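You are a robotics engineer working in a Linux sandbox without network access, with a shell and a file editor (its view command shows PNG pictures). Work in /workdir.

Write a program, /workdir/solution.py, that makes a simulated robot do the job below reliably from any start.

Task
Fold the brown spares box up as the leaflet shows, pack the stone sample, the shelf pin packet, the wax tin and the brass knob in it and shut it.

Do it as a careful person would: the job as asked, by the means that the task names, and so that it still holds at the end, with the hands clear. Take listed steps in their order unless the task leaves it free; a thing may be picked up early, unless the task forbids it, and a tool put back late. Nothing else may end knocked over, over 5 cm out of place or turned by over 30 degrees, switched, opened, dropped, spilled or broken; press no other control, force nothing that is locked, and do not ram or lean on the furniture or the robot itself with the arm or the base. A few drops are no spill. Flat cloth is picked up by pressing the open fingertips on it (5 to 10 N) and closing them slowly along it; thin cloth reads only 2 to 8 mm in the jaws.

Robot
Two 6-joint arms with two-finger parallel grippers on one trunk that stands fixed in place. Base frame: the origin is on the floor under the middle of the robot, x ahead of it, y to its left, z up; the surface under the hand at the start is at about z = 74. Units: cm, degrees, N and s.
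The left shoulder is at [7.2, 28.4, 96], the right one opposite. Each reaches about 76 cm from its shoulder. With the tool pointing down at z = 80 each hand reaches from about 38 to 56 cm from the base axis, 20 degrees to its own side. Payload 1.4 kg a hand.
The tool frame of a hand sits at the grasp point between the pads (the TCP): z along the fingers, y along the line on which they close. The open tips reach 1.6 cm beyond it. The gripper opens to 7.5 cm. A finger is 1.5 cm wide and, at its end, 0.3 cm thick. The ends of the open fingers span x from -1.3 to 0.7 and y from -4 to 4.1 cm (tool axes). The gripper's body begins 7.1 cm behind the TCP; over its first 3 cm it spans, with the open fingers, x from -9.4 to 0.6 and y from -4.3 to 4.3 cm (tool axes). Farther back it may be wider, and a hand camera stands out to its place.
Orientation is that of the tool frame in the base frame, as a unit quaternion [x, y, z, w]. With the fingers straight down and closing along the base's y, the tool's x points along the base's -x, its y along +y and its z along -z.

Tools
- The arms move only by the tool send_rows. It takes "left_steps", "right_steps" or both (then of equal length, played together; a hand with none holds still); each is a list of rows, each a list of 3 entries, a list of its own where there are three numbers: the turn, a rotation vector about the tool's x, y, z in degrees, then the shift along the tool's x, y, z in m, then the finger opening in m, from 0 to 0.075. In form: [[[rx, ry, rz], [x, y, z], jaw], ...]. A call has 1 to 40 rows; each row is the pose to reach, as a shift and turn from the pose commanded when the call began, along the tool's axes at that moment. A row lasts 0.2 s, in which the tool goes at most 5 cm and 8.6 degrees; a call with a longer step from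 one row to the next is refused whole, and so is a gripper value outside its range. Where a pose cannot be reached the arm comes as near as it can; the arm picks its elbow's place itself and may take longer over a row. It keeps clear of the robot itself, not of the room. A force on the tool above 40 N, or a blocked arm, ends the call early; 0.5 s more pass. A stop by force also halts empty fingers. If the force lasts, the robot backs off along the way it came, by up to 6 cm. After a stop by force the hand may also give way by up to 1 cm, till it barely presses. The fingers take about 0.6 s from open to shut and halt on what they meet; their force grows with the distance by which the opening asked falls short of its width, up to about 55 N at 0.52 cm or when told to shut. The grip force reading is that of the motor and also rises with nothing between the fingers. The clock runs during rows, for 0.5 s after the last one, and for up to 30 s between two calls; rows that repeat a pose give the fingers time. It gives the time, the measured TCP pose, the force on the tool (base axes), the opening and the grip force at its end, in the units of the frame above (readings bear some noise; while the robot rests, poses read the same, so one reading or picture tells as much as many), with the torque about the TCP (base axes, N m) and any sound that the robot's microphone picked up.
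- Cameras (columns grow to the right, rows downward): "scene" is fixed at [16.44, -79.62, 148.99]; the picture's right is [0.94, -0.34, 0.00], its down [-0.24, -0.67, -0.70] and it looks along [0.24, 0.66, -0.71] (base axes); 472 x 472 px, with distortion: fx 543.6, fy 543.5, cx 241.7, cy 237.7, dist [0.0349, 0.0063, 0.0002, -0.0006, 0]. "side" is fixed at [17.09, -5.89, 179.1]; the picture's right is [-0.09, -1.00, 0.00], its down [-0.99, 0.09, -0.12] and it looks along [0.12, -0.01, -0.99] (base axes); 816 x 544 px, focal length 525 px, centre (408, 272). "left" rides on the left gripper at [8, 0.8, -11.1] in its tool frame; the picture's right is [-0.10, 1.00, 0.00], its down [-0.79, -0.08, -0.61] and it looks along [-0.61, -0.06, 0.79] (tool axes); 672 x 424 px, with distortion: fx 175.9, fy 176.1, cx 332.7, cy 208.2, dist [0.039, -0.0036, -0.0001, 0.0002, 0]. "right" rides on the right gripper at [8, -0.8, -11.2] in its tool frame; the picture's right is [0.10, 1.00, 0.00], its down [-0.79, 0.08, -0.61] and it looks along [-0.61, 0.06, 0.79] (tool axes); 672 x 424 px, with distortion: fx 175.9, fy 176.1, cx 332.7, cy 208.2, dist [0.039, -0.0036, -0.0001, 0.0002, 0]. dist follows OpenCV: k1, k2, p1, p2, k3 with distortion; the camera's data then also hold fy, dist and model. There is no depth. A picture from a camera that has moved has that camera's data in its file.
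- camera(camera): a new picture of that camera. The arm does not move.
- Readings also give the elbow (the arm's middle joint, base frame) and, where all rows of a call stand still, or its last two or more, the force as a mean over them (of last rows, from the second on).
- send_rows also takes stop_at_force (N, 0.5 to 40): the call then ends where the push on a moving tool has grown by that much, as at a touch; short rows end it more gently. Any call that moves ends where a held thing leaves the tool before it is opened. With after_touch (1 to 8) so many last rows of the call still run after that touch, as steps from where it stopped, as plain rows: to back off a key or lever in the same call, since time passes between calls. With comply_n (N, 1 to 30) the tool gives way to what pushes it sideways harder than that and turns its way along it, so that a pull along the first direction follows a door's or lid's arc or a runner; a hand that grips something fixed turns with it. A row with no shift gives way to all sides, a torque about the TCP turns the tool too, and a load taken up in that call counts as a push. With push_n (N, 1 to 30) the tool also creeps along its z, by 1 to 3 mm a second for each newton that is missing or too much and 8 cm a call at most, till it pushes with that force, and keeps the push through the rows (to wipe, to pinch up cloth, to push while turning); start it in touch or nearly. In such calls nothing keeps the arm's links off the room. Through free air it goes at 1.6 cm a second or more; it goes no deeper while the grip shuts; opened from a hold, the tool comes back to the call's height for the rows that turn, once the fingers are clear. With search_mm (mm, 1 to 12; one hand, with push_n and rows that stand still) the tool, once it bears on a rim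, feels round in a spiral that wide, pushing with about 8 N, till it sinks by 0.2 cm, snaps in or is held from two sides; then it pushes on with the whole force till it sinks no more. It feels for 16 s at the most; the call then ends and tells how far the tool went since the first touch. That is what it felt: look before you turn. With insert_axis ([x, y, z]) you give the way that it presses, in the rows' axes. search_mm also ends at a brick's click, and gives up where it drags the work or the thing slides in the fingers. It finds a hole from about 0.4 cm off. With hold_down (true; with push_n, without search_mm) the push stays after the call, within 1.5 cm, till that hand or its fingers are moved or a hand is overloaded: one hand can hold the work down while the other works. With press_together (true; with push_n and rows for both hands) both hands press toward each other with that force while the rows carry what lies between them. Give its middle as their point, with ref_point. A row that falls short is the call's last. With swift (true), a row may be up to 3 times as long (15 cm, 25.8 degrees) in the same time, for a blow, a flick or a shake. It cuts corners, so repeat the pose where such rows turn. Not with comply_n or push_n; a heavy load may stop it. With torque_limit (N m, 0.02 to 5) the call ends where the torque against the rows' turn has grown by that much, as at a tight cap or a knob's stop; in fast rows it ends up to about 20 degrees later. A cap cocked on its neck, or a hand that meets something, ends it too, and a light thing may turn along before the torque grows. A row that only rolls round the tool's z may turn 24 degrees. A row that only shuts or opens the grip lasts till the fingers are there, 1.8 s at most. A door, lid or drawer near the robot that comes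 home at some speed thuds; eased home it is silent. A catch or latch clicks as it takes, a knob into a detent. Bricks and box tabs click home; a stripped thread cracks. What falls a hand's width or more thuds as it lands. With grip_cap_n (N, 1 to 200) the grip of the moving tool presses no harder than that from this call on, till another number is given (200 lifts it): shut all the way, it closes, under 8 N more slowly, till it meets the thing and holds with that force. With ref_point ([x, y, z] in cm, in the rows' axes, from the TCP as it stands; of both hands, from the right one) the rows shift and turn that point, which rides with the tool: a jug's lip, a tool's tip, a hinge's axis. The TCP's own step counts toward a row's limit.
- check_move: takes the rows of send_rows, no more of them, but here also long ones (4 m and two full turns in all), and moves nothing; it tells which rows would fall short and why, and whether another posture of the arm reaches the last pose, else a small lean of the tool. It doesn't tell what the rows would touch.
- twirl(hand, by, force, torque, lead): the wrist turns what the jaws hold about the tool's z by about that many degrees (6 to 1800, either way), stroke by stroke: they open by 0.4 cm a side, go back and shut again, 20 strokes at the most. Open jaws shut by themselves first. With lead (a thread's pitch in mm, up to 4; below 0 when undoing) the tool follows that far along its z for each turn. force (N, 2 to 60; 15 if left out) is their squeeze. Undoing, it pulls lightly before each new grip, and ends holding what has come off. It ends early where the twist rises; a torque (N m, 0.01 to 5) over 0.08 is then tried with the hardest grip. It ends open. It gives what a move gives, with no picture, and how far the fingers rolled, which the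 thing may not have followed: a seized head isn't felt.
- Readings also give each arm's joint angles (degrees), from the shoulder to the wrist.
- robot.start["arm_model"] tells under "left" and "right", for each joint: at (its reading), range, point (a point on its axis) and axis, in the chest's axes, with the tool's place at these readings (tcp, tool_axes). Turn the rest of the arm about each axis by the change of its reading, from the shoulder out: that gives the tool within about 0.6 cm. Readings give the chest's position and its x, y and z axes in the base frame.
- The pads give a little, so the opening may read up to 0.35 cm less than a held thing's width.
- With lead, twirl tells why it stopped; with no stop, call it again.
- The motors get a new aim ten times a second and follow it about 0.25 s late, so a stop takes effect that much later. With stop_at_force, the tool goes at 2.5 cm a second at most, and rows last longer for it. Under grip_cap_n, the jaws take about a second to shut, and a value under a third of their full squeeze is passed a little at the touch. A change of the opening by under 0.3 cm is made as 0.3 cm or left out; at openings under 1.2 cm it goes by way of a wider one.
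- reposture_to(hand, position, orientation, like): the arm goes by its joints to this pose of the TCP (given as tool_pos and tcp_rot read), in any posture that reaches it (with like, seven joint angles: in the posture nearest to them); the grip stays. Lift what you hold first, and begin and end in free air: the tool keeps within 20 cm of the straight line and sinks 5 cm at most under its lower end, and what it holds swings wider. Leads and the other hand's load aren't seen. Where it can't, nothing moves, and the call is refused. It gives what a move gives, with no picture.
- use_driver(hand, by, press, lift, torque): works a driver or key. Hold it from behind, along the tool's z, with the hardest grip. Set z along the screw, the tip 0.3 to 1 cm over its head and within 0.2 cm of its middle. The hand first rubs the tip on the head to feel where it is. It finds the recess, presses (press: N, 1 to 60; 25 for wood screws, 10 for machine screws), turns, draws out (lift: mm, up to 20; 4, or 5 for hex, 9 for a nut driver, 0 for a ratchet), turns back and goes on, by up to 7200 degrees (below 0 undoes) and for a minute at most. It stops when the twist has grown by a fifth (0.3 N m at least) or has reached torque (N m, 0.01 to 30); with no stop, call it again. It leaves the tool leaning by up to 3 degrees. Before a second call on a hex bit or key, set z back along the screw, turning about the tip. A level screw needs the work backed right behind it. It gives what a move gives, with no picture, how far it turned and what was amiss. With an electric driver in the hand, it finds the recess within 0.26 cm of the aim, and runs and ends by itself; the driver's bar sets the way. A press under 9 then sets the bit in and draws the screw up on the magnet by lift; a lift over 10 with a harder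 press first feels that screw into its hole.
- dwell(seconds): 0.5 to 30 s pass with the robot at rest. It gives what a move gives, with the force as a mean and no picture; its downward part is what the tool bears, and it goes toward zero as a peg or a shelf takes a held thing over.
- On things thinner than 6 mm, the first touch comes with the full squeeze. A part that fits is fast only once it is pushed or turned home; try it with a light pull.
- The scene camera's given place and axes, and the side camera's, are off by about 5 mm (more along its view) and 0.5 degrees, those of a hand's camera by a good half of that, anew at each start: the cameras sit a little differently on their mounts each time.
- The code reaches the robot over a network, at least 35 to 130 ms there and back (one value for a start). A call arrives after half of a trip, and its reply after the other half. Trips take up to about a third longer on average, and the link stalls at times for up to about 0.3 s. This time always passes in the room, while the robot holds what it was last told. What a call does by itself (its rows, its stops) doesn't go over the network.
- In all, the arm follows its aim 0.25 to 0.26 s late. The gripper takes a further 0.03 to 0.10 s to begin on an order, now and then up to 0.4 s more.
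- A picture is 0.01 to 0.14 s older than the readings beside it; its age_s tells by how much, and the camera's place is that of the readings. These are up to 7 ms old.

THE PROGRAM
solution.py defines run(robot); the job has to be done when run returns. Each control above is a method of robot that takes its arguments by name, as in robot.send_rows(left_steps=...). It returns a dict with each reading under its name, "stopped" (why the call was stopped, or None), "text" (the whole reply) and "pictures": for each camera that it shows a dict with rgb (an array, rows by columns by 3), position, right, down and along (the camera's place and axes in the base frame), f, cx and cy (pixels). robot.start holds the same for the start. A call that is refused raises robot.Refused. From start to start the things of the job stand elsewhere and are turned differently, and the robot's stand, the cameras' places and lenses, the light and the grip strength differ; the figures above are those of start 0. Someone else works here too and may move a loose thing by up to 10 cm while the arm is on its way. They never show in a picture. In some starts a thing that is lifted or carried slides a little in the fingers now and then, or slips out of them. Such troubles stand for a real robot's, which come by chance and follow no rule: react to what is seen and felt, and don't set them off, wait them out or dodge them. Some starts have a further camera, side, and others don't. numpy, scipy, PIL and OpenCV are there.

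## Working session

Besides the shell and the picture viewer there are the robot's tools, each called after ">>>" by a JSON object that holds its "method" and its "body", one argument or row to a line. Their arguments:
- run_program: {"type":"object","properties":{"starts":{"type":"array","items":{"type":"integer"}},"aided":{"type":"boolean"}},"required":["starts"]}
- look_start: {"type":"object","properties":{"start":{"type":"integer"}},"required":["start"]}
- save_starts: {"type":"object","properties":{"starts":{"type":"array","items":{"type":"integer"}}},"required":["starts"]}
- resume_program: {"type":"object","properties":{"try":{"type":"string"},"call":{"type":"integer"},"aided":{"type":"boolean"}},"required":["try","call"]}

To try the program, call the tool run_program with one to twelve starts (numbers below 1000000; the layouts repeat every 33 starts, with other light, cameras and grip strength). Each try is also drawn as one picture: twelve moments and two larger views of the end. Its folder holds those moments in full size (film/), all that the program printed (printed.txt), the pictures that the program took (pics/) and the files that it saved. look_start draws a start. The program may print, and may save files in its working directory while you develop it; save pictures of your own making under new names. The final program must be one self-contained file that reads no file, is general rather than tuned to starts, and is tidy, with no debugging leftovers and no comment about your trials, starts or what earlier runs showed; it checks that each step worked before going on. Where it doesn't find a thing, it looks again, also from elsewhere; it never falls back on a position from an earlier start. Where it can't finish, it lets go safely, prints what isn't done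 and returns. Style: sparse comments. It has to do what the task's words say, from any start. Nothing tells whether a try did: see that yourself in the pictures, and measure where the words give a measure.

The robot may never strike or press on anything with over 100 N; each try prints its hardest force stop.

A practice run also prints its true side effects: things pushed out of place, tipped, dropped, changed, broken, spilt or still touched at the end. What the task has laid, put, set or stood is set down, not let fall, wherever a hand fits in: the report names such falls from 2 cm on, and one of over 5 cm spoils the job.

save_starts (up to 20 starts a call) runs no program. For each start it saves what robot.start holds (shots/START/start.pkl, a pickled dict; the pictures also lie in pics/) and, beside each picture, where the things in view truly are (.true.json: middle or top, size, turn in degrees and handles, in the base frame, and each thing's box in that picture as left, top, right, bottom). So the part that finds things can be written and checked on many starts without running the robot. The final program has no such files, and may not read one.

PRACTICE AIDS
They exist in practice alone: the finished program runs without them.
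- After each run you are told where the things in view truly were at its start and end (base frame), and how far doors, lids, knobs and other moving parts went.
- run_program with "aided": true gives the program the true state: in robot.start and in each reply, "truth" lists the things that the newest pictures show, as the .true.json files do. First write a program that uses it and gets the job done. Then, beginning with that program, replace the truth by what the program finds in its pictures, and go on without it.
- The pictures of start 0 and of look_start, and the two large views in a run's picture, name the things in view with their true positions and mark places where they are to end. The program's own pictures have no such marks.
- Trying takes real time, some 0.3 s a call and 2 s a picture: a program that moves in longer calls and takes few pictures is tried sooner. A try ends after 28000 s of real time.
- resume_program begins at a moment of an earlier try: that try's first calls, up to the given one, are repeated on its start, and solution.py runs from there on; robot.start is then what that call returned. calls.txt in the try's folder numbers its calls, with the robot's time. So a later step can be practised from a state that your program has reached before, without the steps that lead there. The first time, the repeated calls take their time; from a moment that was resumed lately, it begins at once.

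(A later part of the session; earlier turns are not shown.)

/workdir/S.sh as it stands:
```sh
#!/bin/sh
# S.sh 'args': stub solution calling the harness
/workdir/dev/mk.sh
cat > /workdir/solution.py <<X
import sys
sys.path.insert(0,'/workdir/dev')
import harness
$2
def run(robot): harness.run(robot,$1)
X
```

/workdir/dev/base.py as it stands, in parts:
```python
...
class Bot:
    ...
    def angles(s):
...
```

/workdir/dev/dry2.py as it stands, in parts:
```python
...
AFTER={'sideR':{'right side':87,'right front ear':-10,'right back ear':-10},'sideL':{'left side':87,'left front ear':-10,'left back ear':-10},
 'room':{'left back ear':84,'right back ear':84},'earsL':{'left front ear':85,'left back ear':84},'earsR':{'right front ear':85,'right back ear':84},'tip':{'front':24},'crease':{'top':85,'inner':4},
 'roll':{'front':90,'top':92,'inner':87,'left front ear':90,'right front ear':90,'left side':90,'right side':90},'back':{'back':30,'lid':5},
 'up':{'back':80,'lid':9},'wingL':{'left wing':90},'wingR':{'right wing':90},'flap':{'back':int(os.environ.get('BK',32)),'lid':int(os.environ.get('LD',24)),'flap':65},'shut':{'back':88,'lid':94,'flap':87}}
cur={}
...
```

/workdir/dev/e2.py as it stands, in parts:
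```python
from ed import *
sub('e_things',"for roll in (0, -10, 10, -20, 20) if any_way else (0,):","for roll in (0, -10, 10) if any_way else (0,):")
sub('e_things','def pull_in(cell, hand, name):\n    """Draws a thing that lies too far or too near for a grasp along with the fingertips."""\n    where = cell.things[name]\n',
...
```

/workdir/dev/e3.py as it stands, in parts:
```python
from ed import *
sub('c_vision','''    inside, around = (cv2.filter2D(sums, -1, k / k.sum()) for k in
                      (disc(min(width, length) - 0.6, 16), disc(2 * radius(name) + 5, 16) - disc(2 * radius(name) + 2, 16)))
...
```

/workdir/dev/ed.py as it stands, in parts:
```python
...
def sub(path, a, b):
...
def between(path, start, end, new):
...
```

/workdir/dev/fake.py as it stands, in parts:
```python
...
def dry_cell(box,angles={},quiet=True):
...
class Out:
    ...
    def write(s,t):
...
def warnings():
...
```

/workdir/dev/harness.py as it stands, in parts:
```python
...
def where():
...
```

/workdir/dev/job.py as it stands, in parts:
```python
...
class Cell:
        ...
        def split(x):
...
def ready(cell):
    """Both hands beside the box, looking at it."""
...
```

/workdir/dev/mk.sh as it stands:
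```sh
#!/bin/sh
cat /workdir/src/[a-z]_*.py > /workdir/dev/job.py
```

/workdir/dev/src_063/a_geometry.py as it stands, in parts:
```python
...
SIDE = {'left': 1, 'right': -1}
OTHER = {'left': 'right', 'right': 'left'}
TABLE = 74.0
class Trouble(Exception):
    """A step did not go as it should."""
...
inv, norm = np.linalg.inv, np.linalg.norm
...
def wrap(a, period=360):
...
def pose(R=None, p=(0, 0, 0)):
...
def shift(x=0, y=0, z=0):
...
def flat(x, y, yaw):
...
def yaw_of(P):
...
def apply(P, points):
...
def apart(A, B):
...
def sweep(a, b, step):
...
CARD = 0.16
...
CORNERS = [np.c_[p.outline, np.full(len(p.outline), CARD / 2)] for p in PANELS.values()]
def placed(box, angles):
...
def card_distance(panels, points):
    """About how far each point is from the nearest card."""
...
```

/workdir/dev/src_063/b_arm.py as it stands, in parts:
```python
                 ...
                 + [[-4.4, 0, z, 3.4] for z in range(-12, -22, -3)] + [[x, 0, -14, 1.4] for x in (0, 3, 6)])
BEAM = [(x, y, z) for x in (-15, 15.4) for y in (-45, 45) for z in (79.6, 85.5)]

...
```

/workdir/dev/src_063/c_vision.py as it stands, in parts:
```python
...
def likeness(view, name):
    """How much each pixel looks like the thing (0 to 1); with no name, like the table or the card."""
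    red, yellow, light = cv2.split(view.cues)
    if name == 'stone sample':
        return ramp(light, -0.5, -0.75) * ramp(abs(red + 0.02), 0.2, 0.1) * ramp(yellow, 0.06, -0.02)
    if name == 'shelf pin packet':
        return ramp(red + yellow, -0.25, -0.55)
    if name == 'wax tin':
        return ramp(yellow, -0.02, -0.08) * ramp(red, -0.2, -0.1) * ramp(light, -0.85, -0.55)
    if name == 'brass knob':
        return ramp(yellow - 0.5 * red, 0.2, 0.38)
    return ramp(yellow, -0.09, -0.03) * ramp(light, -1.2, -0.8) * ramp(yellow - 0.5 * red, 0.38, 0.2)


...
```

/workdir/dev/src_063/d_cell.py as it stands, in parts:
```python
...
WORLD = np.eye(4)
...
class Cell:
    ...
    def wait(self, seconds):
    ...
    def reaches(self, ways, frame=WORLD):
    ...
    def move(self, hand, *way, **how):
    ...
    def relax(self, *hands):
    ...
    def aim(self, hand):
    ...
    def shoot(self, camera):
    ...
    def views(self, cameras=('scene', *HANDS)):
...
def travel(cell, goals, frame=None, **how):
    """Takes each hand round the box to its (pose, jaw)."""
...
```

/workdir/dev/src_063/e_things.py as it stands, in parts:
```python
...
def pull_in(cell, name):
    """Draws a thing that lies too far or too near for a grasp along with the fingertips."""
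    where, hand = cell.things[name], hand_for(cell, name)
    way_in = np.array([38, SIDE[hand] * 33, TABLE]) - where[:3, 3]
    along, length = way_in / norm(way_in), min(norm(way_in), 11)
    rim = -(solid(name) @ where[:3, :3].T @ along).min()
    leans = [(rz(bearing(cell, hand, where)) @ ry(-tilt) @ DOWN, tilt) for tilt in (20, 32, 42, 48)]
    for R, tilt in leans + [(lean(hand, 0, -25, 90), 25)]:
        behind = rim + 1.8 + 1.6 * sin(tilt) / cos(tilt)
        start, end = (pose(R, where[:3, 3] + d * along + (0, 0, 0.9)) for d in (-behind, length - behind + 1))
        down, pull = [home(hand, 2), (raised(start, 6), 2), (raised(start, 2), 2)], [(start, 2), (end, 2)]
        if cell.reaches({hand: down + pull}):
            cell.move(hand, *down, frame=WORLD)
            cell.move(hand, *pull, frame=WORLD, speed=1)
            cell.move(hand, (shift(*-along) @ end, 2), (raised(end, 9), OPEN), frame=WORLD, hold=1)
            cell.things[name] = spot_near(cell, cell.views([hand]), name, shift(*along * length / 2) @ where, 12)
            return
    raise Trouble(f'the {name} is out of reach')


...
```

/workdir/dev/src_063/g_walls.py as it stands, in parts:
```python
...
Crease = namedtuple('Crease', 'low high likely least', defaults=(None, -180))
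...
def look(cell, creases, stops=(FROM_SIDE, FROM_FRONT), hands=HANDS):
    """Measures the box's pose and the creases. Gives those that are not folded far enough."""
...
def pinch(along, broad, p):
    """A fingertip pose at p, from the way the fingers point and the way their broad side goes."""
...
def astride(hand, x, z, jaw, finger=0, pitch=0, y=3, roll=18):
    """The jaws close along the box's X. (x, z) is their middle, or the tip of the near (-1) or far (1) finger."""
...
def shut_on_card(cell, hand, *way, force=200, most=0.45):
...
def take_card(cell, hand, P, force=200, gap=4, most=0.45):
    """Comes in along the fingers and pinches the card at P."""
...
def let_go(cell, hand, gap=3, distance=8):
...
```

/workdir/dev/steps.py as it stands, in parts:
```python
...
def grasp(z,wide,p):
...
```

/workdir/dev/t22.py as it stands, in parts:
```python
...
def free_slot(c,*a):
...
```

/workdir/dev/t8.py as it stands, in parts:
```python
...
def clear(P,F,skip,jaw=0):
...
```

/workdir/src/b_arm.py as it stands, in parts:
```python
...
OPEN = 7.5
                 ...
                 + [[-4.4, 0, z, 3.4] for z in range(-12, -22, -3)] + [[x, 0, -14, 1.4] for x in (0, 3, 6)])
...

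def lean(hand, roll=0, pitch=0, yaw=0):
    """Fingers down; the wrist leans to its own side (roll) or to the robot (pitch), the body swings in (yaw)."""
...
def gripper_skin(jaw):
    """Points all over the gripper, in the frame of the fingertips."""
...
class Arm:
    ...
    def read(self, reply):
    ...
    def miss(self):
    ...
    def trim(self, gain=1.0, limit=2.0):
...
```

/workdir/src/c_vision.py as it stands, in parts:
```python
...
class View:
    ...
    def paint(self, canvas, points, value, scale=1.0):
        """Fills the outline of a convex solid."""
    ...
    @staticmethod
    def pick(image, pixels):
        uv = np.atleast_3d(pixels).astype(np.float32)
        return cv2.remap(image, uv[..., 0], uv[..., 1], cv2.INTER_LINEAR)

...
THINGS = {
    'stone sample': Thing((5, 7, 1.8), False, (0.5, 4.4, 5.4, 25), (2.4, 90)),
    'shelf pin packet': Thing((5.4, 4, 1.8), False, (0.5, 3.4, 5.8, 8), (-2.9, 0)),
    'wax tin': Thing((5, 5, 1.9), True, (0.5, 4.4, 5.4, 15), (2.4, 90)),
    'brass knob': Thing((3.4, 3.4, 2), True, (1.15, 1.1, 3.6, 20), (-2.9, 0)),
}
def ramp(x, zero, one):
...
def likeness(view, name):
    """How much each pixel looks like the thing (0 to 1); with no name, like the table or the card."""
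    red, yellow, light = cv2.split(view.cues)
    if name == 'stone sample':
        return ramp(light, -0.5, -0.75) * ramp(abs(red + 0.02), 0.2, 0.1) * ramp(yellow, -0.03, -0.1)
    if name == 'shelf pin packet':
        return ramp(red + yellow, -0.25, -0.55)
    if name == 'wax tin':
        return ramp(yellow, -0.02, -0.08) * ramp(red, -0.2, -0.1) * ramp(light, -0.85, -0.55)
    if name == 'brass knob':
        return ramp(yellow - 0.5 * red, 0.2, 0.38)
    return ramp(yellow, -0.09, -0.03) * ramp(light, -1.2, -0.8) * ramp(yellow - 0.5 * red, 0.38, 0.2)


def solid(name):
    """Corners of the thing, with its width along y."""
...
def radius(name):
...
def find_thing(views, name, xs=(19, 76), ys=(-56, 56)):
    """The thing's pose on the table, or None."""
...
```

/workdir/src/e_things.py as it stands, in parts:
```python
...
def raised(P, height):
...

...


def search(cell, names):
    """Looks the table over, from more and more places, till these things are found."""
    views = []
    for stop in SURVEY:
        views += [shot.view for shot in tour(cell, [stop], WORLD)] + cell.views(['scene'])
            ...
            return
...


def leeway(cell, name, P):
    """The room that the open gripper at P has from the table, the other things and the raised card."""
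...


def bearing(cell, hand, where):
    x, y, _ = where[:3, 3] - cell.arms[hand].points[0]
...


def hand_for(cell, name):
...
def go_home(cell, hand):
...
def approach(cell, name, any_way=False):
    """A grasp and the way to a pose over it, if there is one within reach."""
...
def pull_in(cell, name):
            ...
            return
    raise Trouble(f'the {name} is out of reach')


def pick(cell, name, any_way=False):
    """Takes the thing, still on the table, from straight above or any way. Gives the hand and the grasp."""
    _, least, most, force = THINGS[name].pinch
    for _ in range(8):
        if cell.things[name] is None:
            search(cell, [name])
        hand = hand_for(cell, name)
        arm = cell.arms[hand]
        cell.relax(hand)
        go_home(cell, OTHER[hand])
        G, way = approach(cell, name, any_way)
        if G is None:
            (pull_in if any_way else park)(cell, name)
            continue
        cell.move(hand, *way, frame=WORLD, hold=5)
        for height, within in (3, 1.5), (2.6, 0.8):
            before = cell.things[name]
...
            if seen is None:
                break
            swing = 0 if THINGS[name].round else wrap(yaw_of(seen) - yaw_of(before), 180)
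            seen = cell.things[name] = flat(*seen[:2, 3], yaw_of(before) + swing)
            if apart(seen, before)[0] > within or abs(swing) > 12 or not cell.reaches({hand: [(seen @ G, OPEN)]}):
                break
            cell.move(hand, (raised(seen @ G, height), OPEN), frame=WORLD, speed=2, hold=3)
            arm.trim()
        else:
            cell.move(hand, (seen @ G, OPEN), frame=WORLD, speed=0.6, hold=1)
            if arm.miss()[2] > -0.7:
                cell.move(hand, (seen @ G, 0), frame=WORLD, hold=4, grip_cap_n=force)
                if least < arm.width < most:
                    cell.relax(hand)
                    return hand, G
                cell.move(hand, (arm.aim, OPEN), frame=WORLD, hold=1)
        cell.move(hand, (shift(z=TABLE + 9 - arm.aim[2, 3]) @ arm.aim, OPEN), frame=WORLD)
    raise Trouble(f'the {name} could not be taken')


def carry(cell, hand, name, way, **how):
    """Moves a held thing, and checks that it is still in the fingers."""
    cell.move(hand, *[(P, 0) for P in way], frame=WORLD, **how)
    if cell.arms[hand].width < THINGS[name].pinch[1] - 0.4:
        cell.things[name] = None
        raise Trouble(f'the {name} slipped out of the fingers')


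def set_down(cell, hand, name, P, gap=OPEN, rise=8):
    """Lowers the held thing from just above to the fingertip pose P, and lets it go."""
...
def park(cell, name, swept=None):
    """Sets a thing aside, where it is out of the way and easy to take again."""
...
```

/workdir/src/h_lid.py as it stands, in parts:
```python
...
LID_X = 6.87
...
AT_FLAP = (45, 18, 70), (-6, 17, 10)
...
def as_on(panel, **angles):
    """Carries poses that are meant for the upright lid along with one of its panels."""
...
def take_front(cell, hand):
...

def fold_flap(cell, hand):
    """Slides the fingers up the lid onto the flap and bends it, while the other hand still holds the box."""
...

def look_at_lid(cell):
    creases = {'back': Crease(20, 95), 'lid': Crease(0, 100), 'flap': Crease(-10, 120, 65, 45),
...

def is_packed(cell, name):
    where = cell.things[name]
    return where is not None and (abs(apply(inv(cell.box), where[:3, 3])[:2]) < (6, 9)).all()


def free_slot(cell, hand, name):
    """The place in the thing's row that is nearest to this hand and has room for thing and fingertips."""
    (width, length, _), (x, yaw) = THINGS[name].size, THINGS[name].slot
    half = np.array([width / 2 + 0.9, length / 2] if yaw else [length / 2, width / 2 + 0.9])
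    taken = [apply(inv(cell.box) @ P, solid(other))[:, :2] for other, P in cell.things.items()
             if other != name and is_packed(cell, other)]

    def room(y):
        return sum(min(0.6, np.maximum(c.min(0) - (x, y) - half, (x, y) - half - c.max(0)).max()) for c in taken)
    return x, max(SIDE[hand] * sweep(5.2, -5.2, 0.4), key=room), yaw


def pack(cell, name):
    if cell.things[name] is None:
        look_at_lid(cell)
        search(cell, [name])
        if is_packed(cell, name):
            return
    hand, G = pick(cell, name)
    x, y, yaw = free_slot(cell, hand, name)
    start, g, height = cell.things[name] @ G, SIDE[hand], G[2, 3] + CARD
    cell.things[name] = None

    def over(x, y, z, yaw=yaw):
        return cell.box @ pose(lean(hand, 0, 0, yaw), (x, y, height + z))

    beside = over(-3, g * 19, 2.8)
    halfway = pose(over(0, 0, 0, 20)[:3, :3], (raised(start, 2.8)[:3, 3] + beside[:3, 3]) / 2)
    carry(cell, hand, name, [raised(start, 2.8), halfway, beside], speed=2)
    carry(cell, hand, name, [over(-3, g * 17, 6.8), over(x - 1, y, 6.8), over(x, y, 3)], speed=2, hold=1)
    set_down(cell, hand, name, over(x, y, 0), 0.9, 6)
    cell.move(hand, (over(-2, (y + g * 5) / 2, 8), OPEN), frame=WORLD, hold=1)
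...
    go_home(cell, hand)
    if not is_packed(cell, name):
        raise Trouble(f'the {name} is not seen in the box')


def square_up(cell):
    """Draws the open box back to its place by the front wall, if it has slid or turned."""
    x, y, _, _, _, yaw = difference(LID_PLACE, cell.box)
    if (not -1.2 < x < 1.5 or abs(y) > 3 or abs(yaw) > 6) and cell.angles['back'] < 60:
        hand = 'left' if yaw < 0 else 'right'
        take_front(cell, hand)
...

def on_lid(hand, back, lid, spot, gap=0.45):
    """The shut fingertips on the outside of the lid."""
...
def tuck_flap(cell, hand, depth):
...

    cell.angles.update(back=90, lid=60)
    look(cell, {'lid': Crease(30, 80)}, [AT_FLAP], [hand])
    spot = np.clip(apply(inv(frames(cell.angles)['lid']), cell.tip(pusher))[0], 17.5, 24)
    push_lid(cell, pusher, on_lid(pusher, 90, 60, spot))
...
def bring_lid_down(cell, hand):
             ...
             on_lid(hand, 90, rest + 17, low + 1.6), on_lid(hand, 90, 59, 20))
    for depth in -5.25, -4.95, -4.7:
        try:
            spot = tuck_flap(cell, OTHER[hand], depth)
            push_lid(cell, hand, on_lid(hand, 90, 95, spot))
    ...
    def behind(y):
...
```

```bash
cd /workdir/dev; cp -r ../src src_063; cat ed.py; cat > /tmp/e1.py <<'E'
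from ed import *
sub('c_vision',"ramp(yellow, 0.06, -0.02)\n    if name == 'shelf","ramp(yellow, -0.03, -0.1)\n    if name == 'shelf")
sub('b_arm',"BEAM = [(x, y, z) for x in (-15, 15.4) for y in (-45, 45) for z in (79.6, 85.5)]","BEAM = [(x, y, z) for x in (-15, 16.2) for y in (-46, 46) for z in (78.8, 86.3)]")
between('e_things',"def spot_near(","def search(",'''def spot_near(cell, hand, name, where, within):
    """Looks for the thing round a place with the hand's camera, leaving out the card that stands in between."""
    view, (x, y) = cell.shoot(hand).view, where[:2, 3]
    hidden = np.zeros(view.known.shape, np.uint8)
    for P, corners in zip(placed(cell.box, cell.angles), CORNERS):
        if np.prod(apply(inv(P), [view.camera[:3, 3], (x, y, TABLE + 1)])[:, 2]) < 0:
            view.paint(hidden, apply(P, corners), 1)
    view.known *= 1 - cv2.dilate(hidden, np.ones((9, 9), np.uint8))
    return find_thing([view], name, (max(x - within, 19), x + within), (y - within, y + within))


''')
import re
for f in 'e_things','h_lid':
    p=f'../src/{f}.py'; s=open(p).read(); s=s.replace("spot_near(cell, cell.views([hand]), name,","spot_near(cell, hand, name,"); open(p,'w').write(s)
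E
python3 /tmp/e1.py 2>&1 || PYTHONPATH=. python3 /tmp/e1.py; grep -n "spot_near" ../src/*.py; grep -n "spot_near\|views" t22.py fake.py dry2.py
```

```text
def _p(path): return '/workdir/src/'+path+('' if path.endswith('.py') else '.py')
def sub(path, a, b):
    path=_p(path); s=open(path).read()
    if s.count(a)!=1: print('!! NOT DONE',path,s.count(a),repr(a[:70])); return
    open(path,'w').write(s.replace(a,b))
def between(path, start, end, new):
    path=_p(path); s=open(path).read()
    if start not in s or end and end not in s[s.index(start):]: print('!! NOT DONE',path,start); return
    i=s.index(start); j=s.index(end,i) if end else len(s); open(path,'w').write(s[:i]+new+s[j:])
Traceback (most recent call last):
  File "/tmp/e1.py", line 1, in <module>
    from ed import *
ModuleNotFoundError: No module named 'ed'
../src/e_things.py:18:def spot_near(cell, hand, name, where, within):
../src/e_things.py:108:            cell.things[name] = spot_near(cell, hand, name, shift(*along * length / 2) @ where, 12)
../src/e_things.py:130:            seen = cell.things[name] = spot_near(cell, hand, name, before, 13)
../src/e_things.py:192:                cell.things[name] = spot_near(cell, hand, name, goal, 6)
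../src/h_lid.py:229:    cell.things[name] = spot_near(cell, hand, name, cell.box, 10)
t22.py:8:job.spot_near=lambda c,v,n,where,w: shift(-5)@where if w==12 else c.box@pose(rz(-c.last[2]),(*c.last[:2],0)) if w==10 else where
dry2.py:24:    c=dry_cell(flat(cx,cy,yaw)); c.things={n:flat(*p) for n,p in zip(THINGS,((30,27,40),(44,-31,-20),(50,30,0),(33,-40,0)))}; job.spot_near=lambda c,v,n,w,r:c.things[n] if r!=10 else c.box@pose(rz(-c.last[2]),(*c.last[:2],0)); c.limit=cx+29.85; c.place=flat(float(os.environ.get('PX',cx)),0,0); c.limit=c.place[0,3]+29.85; job.ready(c); names=LABELS
```

```bash
cd /workdir/dev; cat > /tmp/e2.py <<'E'
from ed import *
between('e_things',"def leeway(","def bearing(",'''def is_packed(cell, name):
    where = cell.things[name]
    return bool(cell.angles) and where is not None and (abs(apply(inv(cell.box), where[:3, 3])[:2]) < (6.5, 9.5)).all()


def opening(cell, name):
    return THINGS[name].pinch[2] + 1 if is_packed(cell, name) else OPEN


def leeway(cell, name, P):
    """The room that the open gripper at P has from the table, the other things and the raised card."""
    points = apply(P, gripper_skin(opening(cell, name)))
    low = points[points[:, 2] < TABLE + 2.4]
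    gaps = [norm(low[:, :2] - where[:2, 3], axis=1).min() - radius(other)
            for other, where in cell.things.items() if other != name and where is not None]
    if cell.angles:
        gaps.append(card_distance(placed(cell.box, cell.angles), points[points[:, 2] > TABLE + 1.5]).min() - 0.7)
    return min(gaps + [2]) if points[:, 2].min() > TABLE + 0.1 else -9


''')
sub('e_things',"""            return
    raise Trouble(f'the {name} is out of reach')""","""            return
    cell.things[name] = None
    raise Trouble(f'the {name} is out of reach')""")
between('e_things',"def pick(","def carry(",'''def pick(cell, name, any_way=False):
    """Takes the thing, still on the table, from straight above or any way. Gives the hand and the grasp."""
    _, least, most, force = THINGS[name].pinch
    for _ in range(8):
        if cell.things[name] is None:
            search(cell, [name])
        hand, jaw = hand_for(cell, name), opening(cell, name)
        arm = cell.arms[hand]
        cell.relax(hand)
        go_home(cell, OTHER[hand])
        G, way = approach(cell, name, any_way)
        if G is None:
            if is_packed(cell, name):
                break
            (pull_in if any_way else park)(cell, name)
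            continue
        cell.move(hand, *way, frame=WORLD, hold=5)
        for height, within in (3, 1.5), (2.6, 0.8):
            before = cell.things[name]
            seen = cell.things[name] = spot_near(cell, hand, name, before, 13)
            if seen is None:
                break
            swing = 0 if THINGS[name].round else wrap(yaw_of(seen) - yaw_of(before), 180)
            seen = cell.things[name] = flat(*seen[:2, 3], yaw_of(before) + swing)
            if apart(seen, before)[0] > within or abs(swing) > 12 or not cell.reaches({hand: [(seen @ G, jaw)]}):
                break
            cell.move(hand, (raised(seen @ G, height), jaw), frame=WORLD, speed=2, hold=3)
            arm.trim()
        else:
            cell.move(hand, (seen @ G, jaw), frame=WORLD, speed=0.6, hold=1)
            if arm.miss()[2] > -0.7:
                cell.move(hand, (seen @ G, 0), frame=WORLD, hold=4, grip_cap_n=force)
                if least < arm.width < most:
                    cell.relax(hand)
                    return hand, G
                cell.move(hand, (arm.aim, jaw), frame=WORLD, hold=1)
        cell.move(hand, (shift(z=TABLE + 9 - arm.aim[2, 3]) @ arm.aim, jaw), frame=WORLD)
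    cell.things[name] = None
    raise Trouble(f'the {name} could not be taken')


''')
between('h_lid',"def is_packed(","def square_up(",'''def free_slot(cell, hand, name):
    """The place in the thing's row that is nearest to this hand and has room for thing and fingertips."""
    (width, length, _), (x, yaw) = THINGS[name].size, THINGS[name].slot
    half = np.array([width / 2 + 0.9, length / 2] if yaw else [length / 2, width / 2 + 0.9])
    taken = [apply(inv(cell.box) @ P, solid(other))[:, :2] for other, P in cell.things.items()
             if other != name and is_packed(cell, other)]

    def room(y):
        return sum(min(0.6, np.maximum(c.min(0) - (x, y) - half, (x, y) - half - c.max(0)).max()) for c in taken)
    most = min(5.2, 7.6 - (length if yaw else width) / 2)
    return x, max(SIDE[hand] * sweep(most, -most, 0.4), key=room), yaw


def put_in(cell, name):
    """Carries the thing low to the box, over its wall, and sets it down in its row."""
    hand, G = pick(cell, name)
    x, y, yaw = free_slot(cell, hand, name)
    start, g, inside = cell.things[name] @ G, SIDE[hand], is_packed(cell, name)
    cell.things[name] = None

    def over(x, y, z, yaw=yaw):
        return cell.box @ pose(lean(hand, 0, 0, yaw), (x, y, G[2, 3] + CARD + z))

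    if not inside:
        beside = over(-3, g * 19, 2.8)
        halfway = pose(over(0, 0, 0, 20)[:3, :3], (raised(start, 2.8)[:3, 3] + beside[:3, 3]) / 2)
        carry(cell, hand, name, [raised(start, 2.8), halfway, beside], speed=2)
    high = raised(start, 6.8) if inside else over(-3, g * 17, 6.8)
    carry(cell, hand, name, [high, over(x - 1, y, 6.8), over(x, y, 3)], speed=2, hold=1)
    set_down(cell, hand, name, over(x, y, 0), 0.9, 6)
    cell.move(hand, (over(-2, (y + g * 5) / 2, 8), OPEN), frame=WORLD, hold=1)
    cell.things[name] = spot_near(cell, hand, name, cell.box, 10)
    go_home(cell, hand)


def pack(cell, name):
    """Packs the thing from wherever it lies, clear of where the wings and the flap will come down."""
    if cell.things[name] is None:
        look_at_lid(cell)
        search(cell, [name])
    if is_packed(cell, name):
        if approach(cell, name)[0] is None:
            return
    elif card_distance(placed(cell.box, cell.angles), [cell.things[name][:3, 3]])[0] < radius(name) + 5:
        park(cell, name)
        look_at_lid(cell)
    put_in(cell, name)
    if cell.things[name] is None:
        search(cell, [name])
    corners = apply(inv(cell.box) @ cell.things[name], solid(name))
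    if not is_packed(cell, name) or corners[:, 0].min() < -6 or abs(corners[:, 1]).max() > 9.1:
        cell.things[name] = None
        raise Trouble(f'the {name} does not lie well in the box')


''')
between('h_lid',"def fold_flap(","def look_at_lid(",'''def flap_grip(hand, back, lid, flap):
    return as_on('flap', back=back, lid=lid, flap=flap) @ astride(hand, LID_X, 19.6, 0, y=3.5, roll=22)[0]


def fold_flap(cell, hand):
    """Slides the fingers up the lid onto the flap and bends it, while the other hand still holds the box."""
    shut_on_card(cell, hand, (cell.aim(hand), 1.2), (flap_grip(hand, 60, 31, 0), 1.2))
    cell.move(hand, *[(flap_grip(hand, 60 - 25 * k, 31 - 13 * k, 120 * k), 0) for k in sweep(0.1, 1, 0.1)])
    cell.wait(3)
    cell.move(hand, *[(flap_grip(hand, 35 + 7 * k, 18 + 7 * k, 120 - 50 * k), 0) for k in sweep(0.25, 1, 0.25)])
    let_go(cell, hand, 2.5, 6)
    let_go(cell, OTHER[hand])
    cell.angles.update(back=34, lid=26, flap=65)


''')
sub('h_lid',"def on_lid(",'''def stretch_hinge(cell, hand):
    """Pulls the lid straight by its flap: one that leans too far over would set its wings on the back ears."""
    flap = cell.angles['flap']
    take_front(cell, OTHER[hand])
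    take_card(cell, hand, flap_grip(hand, cell.angles['back'], cell.angles['lid'], flap), gap=3)
    cell.move(hand, (shift(0.3, 0, 0.4) @ flap_grip(hand, 55, 0, flap + 10), 0), speed=1, hold=1)
    cell.wait(4)
    cell.move(hand, (flap_grip(hand, 42, 20, flap), 0), speed=1)
    let_go(cell, hand, 2.5, 6)
    let_go(cell, OTHER[hand])
    look_at_lid(cell)


def on_lid(''')
sub('h_lid',"""    cell.angles.update(back=90, lid=60)
    look(cell, {'lid': Crease(30, 80)}, [AT_FLAP], [hand])
    spot = np.clip""","""    spot = np.clip""")
sub('h_lid',"""    for depth in -5.25, -4.95, -4.7:
        try:
""","""    start = cell.box
    for depth in -5.25, -4.95, -4.7:
        cell.angles.update(back=90, lid=60)
        look(cell, {'lid': Crease(30, 80)}, [AT_FLAP], [OTHER[hand]])
        if (apart(start, cell.box) > (2, 7)).any():
            raise Trouble('the box slides away under the push')
        try:
""")
sub('h_lid',"""    square_up(cell)
    travel(cell, {hand: behind(16)""","""    square_up(cell)
    for _ in range(2):
        if cell.angles['lid'] > 29 and cell.angles['back'] < 60:
            stretch_hinge(cell, hand)
    travel(cell, {hand: behind(16)""")
E
PYTHONPATH=. python3 /tmp/e2.py; ./mk.sh; cat dry2.py; cat t22.py
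```

```text
# dry run of the fold steps: python3 dry2.py first last cx [cy yaw]
from fake import *
AFTER={'sideR':{'right side':87,'right front ear':-10,'right back ear':-10},'sideL':{'left side':87,'left front ear':-10,'left back ear':-10},
 'room':{'left back ear':84,'right back ear':84},'earsL':{'left front ear':85,'left back ear':84},'earsR':{'right front ear':85,'right back ear':84},'tip':{'front':24},'crease':{'top':85,'inner':4},
 'roll':{'front':90,'top':92,'inner':87,'left front ear':90,'right front ear':90,'left side':90,'right side':90},'back':{'back':30,'lid':5},
 'up':{'back':80,'lid':9},'wingL':{'left wing':90},'wingR':{'right wing':90},'flap':{'back':int(os.environ.get('BK',32)),'lid':int(os.environ.get('LD',24)),'flap':65},'shut':{'back':88,'lid':94,'flap':87}}
cur={}
def locate(c,v,s,*g):
    [c.angles.setdefault(k,0) for k in s]
    if s.get('lid')==(30,80): return {n:np.array([10.,10]) for n in NAMES}
    c.clicks=2*(cur.get('front')==90); c.angles.update({k:v for k,v in cur.items() if k in s or 'ear' not in k or 'front' in s or 'left side' not in c.angles}); return {n:np.array([10.,10]) for n in NAMES}
job.locate=locate
mb=job.Cell.move_both
def move_both(c,w,*a,**k):
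    mb(c,w,*a,**k)
    for h in w:
        if c.arms[h].width<.1: c.arms[h].width=getattr(c,'held',0) or .15
job.Cell.move_both=move_both
fs=job.free_slot
def free_slot(c,*a):
    c.last=fs(c,*a); print('slot',a,np.round(c.last,1)); return c.last
job.free_slot=free_slot
def go(first,last,cx,cy=0,yaw=0,verbose=False):
    c=dry_cell(flat(cx,cy,yaw)); c.things={n:flat(*p) for n,p in zip(THINGS,((30,27,40),(44,-31,-20),(50,30,0),(33,-40,0)))}; job.spot_near=lambda c,v,n,w,r:c.things[n] if r!=10 else c.box@pose(rz(-c.last[2]),(*c.last[:2],0)); c.limit=cx+29.85; c.place=flat(float(os.environ.get('PX',cx)),0,0); c.limit=c.place[0,3]+29.85; job.ready(c); names=LABELS
    for s in [(n,t.action,*t.arguments) for n,t in zip(names,job.STEPS)][:names.index(last)+1]:
        if names.index(s[0])<names.index(first): c.angles.update(AFTER.get(s[0],{}) if s[0]!='room' else {}); continue
        c.held=THINGS[s[2]].pinch[1]+.3 if s[1] is job.pack else 0; cur.clear(); cur.update(AFTER.get(s[0],{})); t=c.robot.t
        try: s[1](c,*s[2:]); print(s[0],round(c.robot.t-t),*sorted(set(warnings())))
        except Trouble as e:
            print(s[0],'!!',e,[f'{f.name}:{f.lineno}' for f in traceback.extract_tb(e.__traceback__) if f.filename.endswith('job.py') and f.name not in('move','move_both','plan','solve')]); warnings(); c.angles.update(cur)
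            c2=dry_cell(c.box,c.angles); c2.limit=c.limit; c2.place=c.place; c2.things=c.things; c=c2; job.ready(c)
    return c
if __name__=='__main__': go(sys.argv[1],sys.argv[2],*map(float,sys.argv[3:]))
# dry clear + pack for all layouts
exec(open('t14.py').read().split('for k in map')[0])
OPENBOX={'left side':90,'right side':90,'front':90,'top':90,'inner':90,'back':34,'lid':26,'flap':65,'left wing':90,'right wing':90,'left back ear':90,'right back ear':90,'left front ear':90,'right front ear':90}
fs=job.free_slot
def free_slot(c,*a):
    c.last=fs(c,*a); return c.last
job.free_slot=free_slot
job.spot_near=lambda c,v,n,where,w: shift(-5)@where if w==12 else c.box@pose(rz(-c.last[2]),(*c.last[:2],0)) if w==10 else where
for k in map(int,sys.argv[1:] or range(33)):
    T=truth(k); c=dry_cell(true_box(T)); c.limit=FOOT[k]-1.2; c.place=flat(min(39.2,c.limit-29.85),0,0); c.say=[]; c.held=None; job.ready(c)
    c.table=job.TABLE_GRID[...,0]>FOOT[k]-52; c.things={n:flat(*T[n]['centre'][:2],T[n]['yaw']+90) for n in THINGS}
    for n,P in c.things.items(): c.table|=norm(job.TABLE_GRID-P[:3,3],axis=2)<job.radius(n)+3
    try:
        job.clear_table(c); c.say.append('||'); c.box=flat(38.5,0,0); c.angles=dict(OPENBOX)
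        for n in THINGS: job.pack(c,n)
        print(k,round(c.robot.t),*c.say,*set(warnings()),flush=True)
    except Trouble as e: print(k,*c.say,'!!',e,[f'{f.name}:{f.lineno}' for f in traceback.extract_tb(e.__traceback__) if f.filename.endswith('job.py')],flush=True); warnings()
```

```bash
cd /workdir/dev; (for a in "38.5 0 0" "39.7 2 5" "37.2 -2 -5" "35.5 -3 22" "35.5 3 -22" "33.7 -6 39"; do echo "== $a"; LD=36 BK=31 python3 dry2.py shut shut $a; done; LD=50 BK=30 python3 dry2.py shut shut 38.5;  python3 dry2.py stone shut 38.5) 2>&1 | cut -c1-260
```

```text
== 38.5 0 0
shut 50
== 39.7 2 5
shut 51
== 37.2 -2 -5
shut 50
== 35.5 -3 22
shut 18 TROUBLE the left hand would meet the robot at [28.3 10.7 82.2]
== 35.5 3 -22
shut 18 TROUBLE the right hand would meet the robot at [ 21.3 -10.7  86. ]
== 33.7 -6 39
shut 19 TROUBLE the left hand would meet the robot at [24.7  5.7 83. ]
shut 50
slot ('left', 'stone sample') [ 2.4  4.1 90. ]
stone 34
slot ('right', 'shelf pin packet') [-2.9 -4.9  0. ]
pin 24
slot ('left', 'wax tin') [ 2.4 -2.7 90. ]
wax 27
slot ('right', 'brass knob') [-2.9  1.2  0. ]
brass 25
shut 51
```

```bash
cd /workdir/dev; cat > t31.py <<'E'
import os; os.environ['LD']='36'; os.environ['BK']='31'
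from dry2 import *
A={}
for k in 'sideR sideL room earsL earsR tip crease roll back up wingL wingR flap'.split(): A.update(AFTER[k])
for cx,cy,yaw in [(35.5,-3,22),(35.5,3,-22),(33.7,-6,39),(34,0,0),(33,-2,12),(36,-2,12),(36,2,-12),(41,3,10),(36,-3,30),(31,-10,60)]:
    c=dry_cell(flat(cx,cy,yaw)); c.angles=dict(A); c.things={}; job.ready(c); cur.clear(); job.look_at_lid(c); warnings()
    try: job.square_up(c); print(cx,cy,yaw,'ok',*set(warnings()))
    except Trouble as e: print(cx,cy,yaw,e,[f'{f.name}:{f.lineno}' for f in traceback.extract_tb(e.__traceback__) if f.filename.endswith('job.py') and f.name not in('move','move_both','plan','solve')])
E
python3 t31.py
```

```text
35.5 -3 22 ok
35.5 3 -22 ok
33.7 -6 39 ok
34 0 0 ok
33 -2 12 ok
36 -2 12 ok
36 2 -12 ok
41 3 10 ok
36 -3 30 ok
31 -10 60 the right hand cannot reach [ 35.1 -20.8  85.5] ['square_up:1889', 'take_front:1763', 'take_card:1369', 'travel:923']
```

```bash
cd /workdir
./S.sh "resume=(63,'brass')"; cat solution.py
```

```text
import sys
sys.path.insert(0,'/workdir/dev')
import harness

def run(robot): harness.run(robot,resume=(63,'brass'))
```

>>> {"method": "resume_program", "body": {
  "try": "063_start56",
  "call": 406,
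  "aided": true
}}

```text
start 56: the program ran to its end; ended at 1338 s after 326 calls; force stops 0; side effects: none; picture: runs/064_start56/film.png
truly, at the start (base frame, cm): brown spares box middle [39.1, 3.3, 74.1], turned -87.0 degrees; stone sample middle [30.2, 27.3, 74.9], turned 141.0 degrees; brown spares box inside top [39.2, 3.3, 74.2], turned -87.0 degrees; shelf pin packet middle [42.7, 30.9, 74.9], turned -20.0 degrees; wax tin middle [51.6, -18.9, 74.9], turned -76.0 degrees; brass knob middle [42.5, -22.5, 75.0], turned 91.0 degrees; brown spares box left side middle [38.5, 16.0, 74.1], turned to 0.0 degrees (shut 90.0, open 0.0); brown spares box right front ear middle [30.0, -9.8, 74.1], turned to -0.0 degrees (shut 90.0, open 0.0); brown spares box right side middle [39.7, -9.4, 74.1], turned to 0.0 degrees (shut 90.0, open 0.0); brown spares box left front ear middle [28.9, 15.5, 74.1], turned to -0.0 degrees (shut 90.0, open 0.0); brown spares box left back ear middle [48.0, 16.4, 74.1], turned to 0.0 degrees (shut 90.0, open 0.0); brown spares box front wall middle [29.5, 2.9, 74.1], turned to -0.0 degrees (shut 90.0, open 0.0); brown spares box wall top middle [26.7, 2.7, 74.1], turned to -0.0 degrees (shut 90.0, open 0.0); brown spares box inner wall middle [23.9, 2.6, 74.1], turned to -0.0 degrees (shut 90.0, open 0.0); brown spares box right back ear middle [49.2, -8.9, 74.1], turned to 0.0 degrees (shut 90.0, open 0.0); brown spares box back wall middle [48.7, 3.7, 74.1], turned to -0.0 degrees (shut 90.0, open 0.0)
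truly, at the end (base frame, cm): brown spares box middle [33.6, -2.4, 74.1], turned -60.0 degrees; stone sample middle [31.6, 3.1, 75.1], turned 29.0 degrees; brown spares box inside top [33.7, -2.3, 74.2], turned -60.0 degrees; shelf pin packet middle [27.6, 0.5, 75.1], turned -59.0 degrees; wax tin middle [36.5, -6.9, 75.1], turned 25.0 degrees; brass knob middle [32.3, -9.1, 75.2], turned 99.0 degrees; brown spares box left lid wing middle [39.3, 12.1, 84.0], turned to 93.3 degrees (shut 90.0, open 0.0); brown spares box right front ear middle [31.3, -12.0, 76.7], turned to 89.6 degrees (shut 90.0, open 0.0); brown spares box right side middle [38.6, -11.1, 76.7], turned to 89.6 degrees (shut 90.0, open 0.0); brown spares box wall top middle [27.7, -5.7, 79.3], turned to 95.5 degrees (shut 90.0, open 0.0); brown spares box lid flap middle [46.5, 5.1, 90.7], turned to 61.8 degrees (shut 90.0, open 0.0); brown spares box left back ear middle [35.9, 7.5, 76.7], turned to 85.7 degrees (shut 90.0, open 0.0); brown spares box front wall middle [27.5, -5.9, 76.7], turned to 89.5 degrees (shut 90.0, open 0.0); brown spares box inner wall middle [28.0, -5.6, 76.7], turned to 83.7 degrees (shut 90.0, open 0.0); brown spares box left side middle [28.5, 6.4, 76.7], turned to 89.7 degrees (shut 90.0, open 0.0); brown spares box right lid wing middle [48.9, -4.5, 84.0], turned to 96.2 degrees (shut 90.0, open 0.0)
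truly, parts that move: brown spares box left side turns from 90 (shut) to 0 (open) degrees: 0 at the start, 0 to 147.8 on the way, 89.7 at the end; brown spares box right front ear turns from 90 (shut) to 0 (open) degrees: -0 at the start, -30.2 to 146.1 on the way, 89.6 at the end; brown spares box right side turns from 90 (shut) to 0 (open) degrees: 0 at the start, 0 to 150.7 on the way, 89.6 at the end; brown spares box left front ear turns from 90 (shut) to 0 (open) degrees: -0 at the start, -24.3 to 145.8 on the way, 89.6 at the end; brown spares box left back ear turns from 90 (shut) to 0 (open) degrees: 0 at the start, -24.3 to 146.5 on the way, 85.7 at the end; brown spares box front wall turns from 90 (shut) to 0 (open) degrees: -0 at the start, -0 to 90.5 on the way, 89.5 at the end; brown spares box wall top turns from 90 (shut) to 0 (open) degrees: -0 at the start, -0 to 137.7 on the way, 95.5 at the end; brown spares box inner wall turns from 90 (shut) to 0 (open) degrees: -0 at the start, -0 to 107.2 on the way, 83.7 at the end
FAILED Trouble('the back does not stay folded')
```

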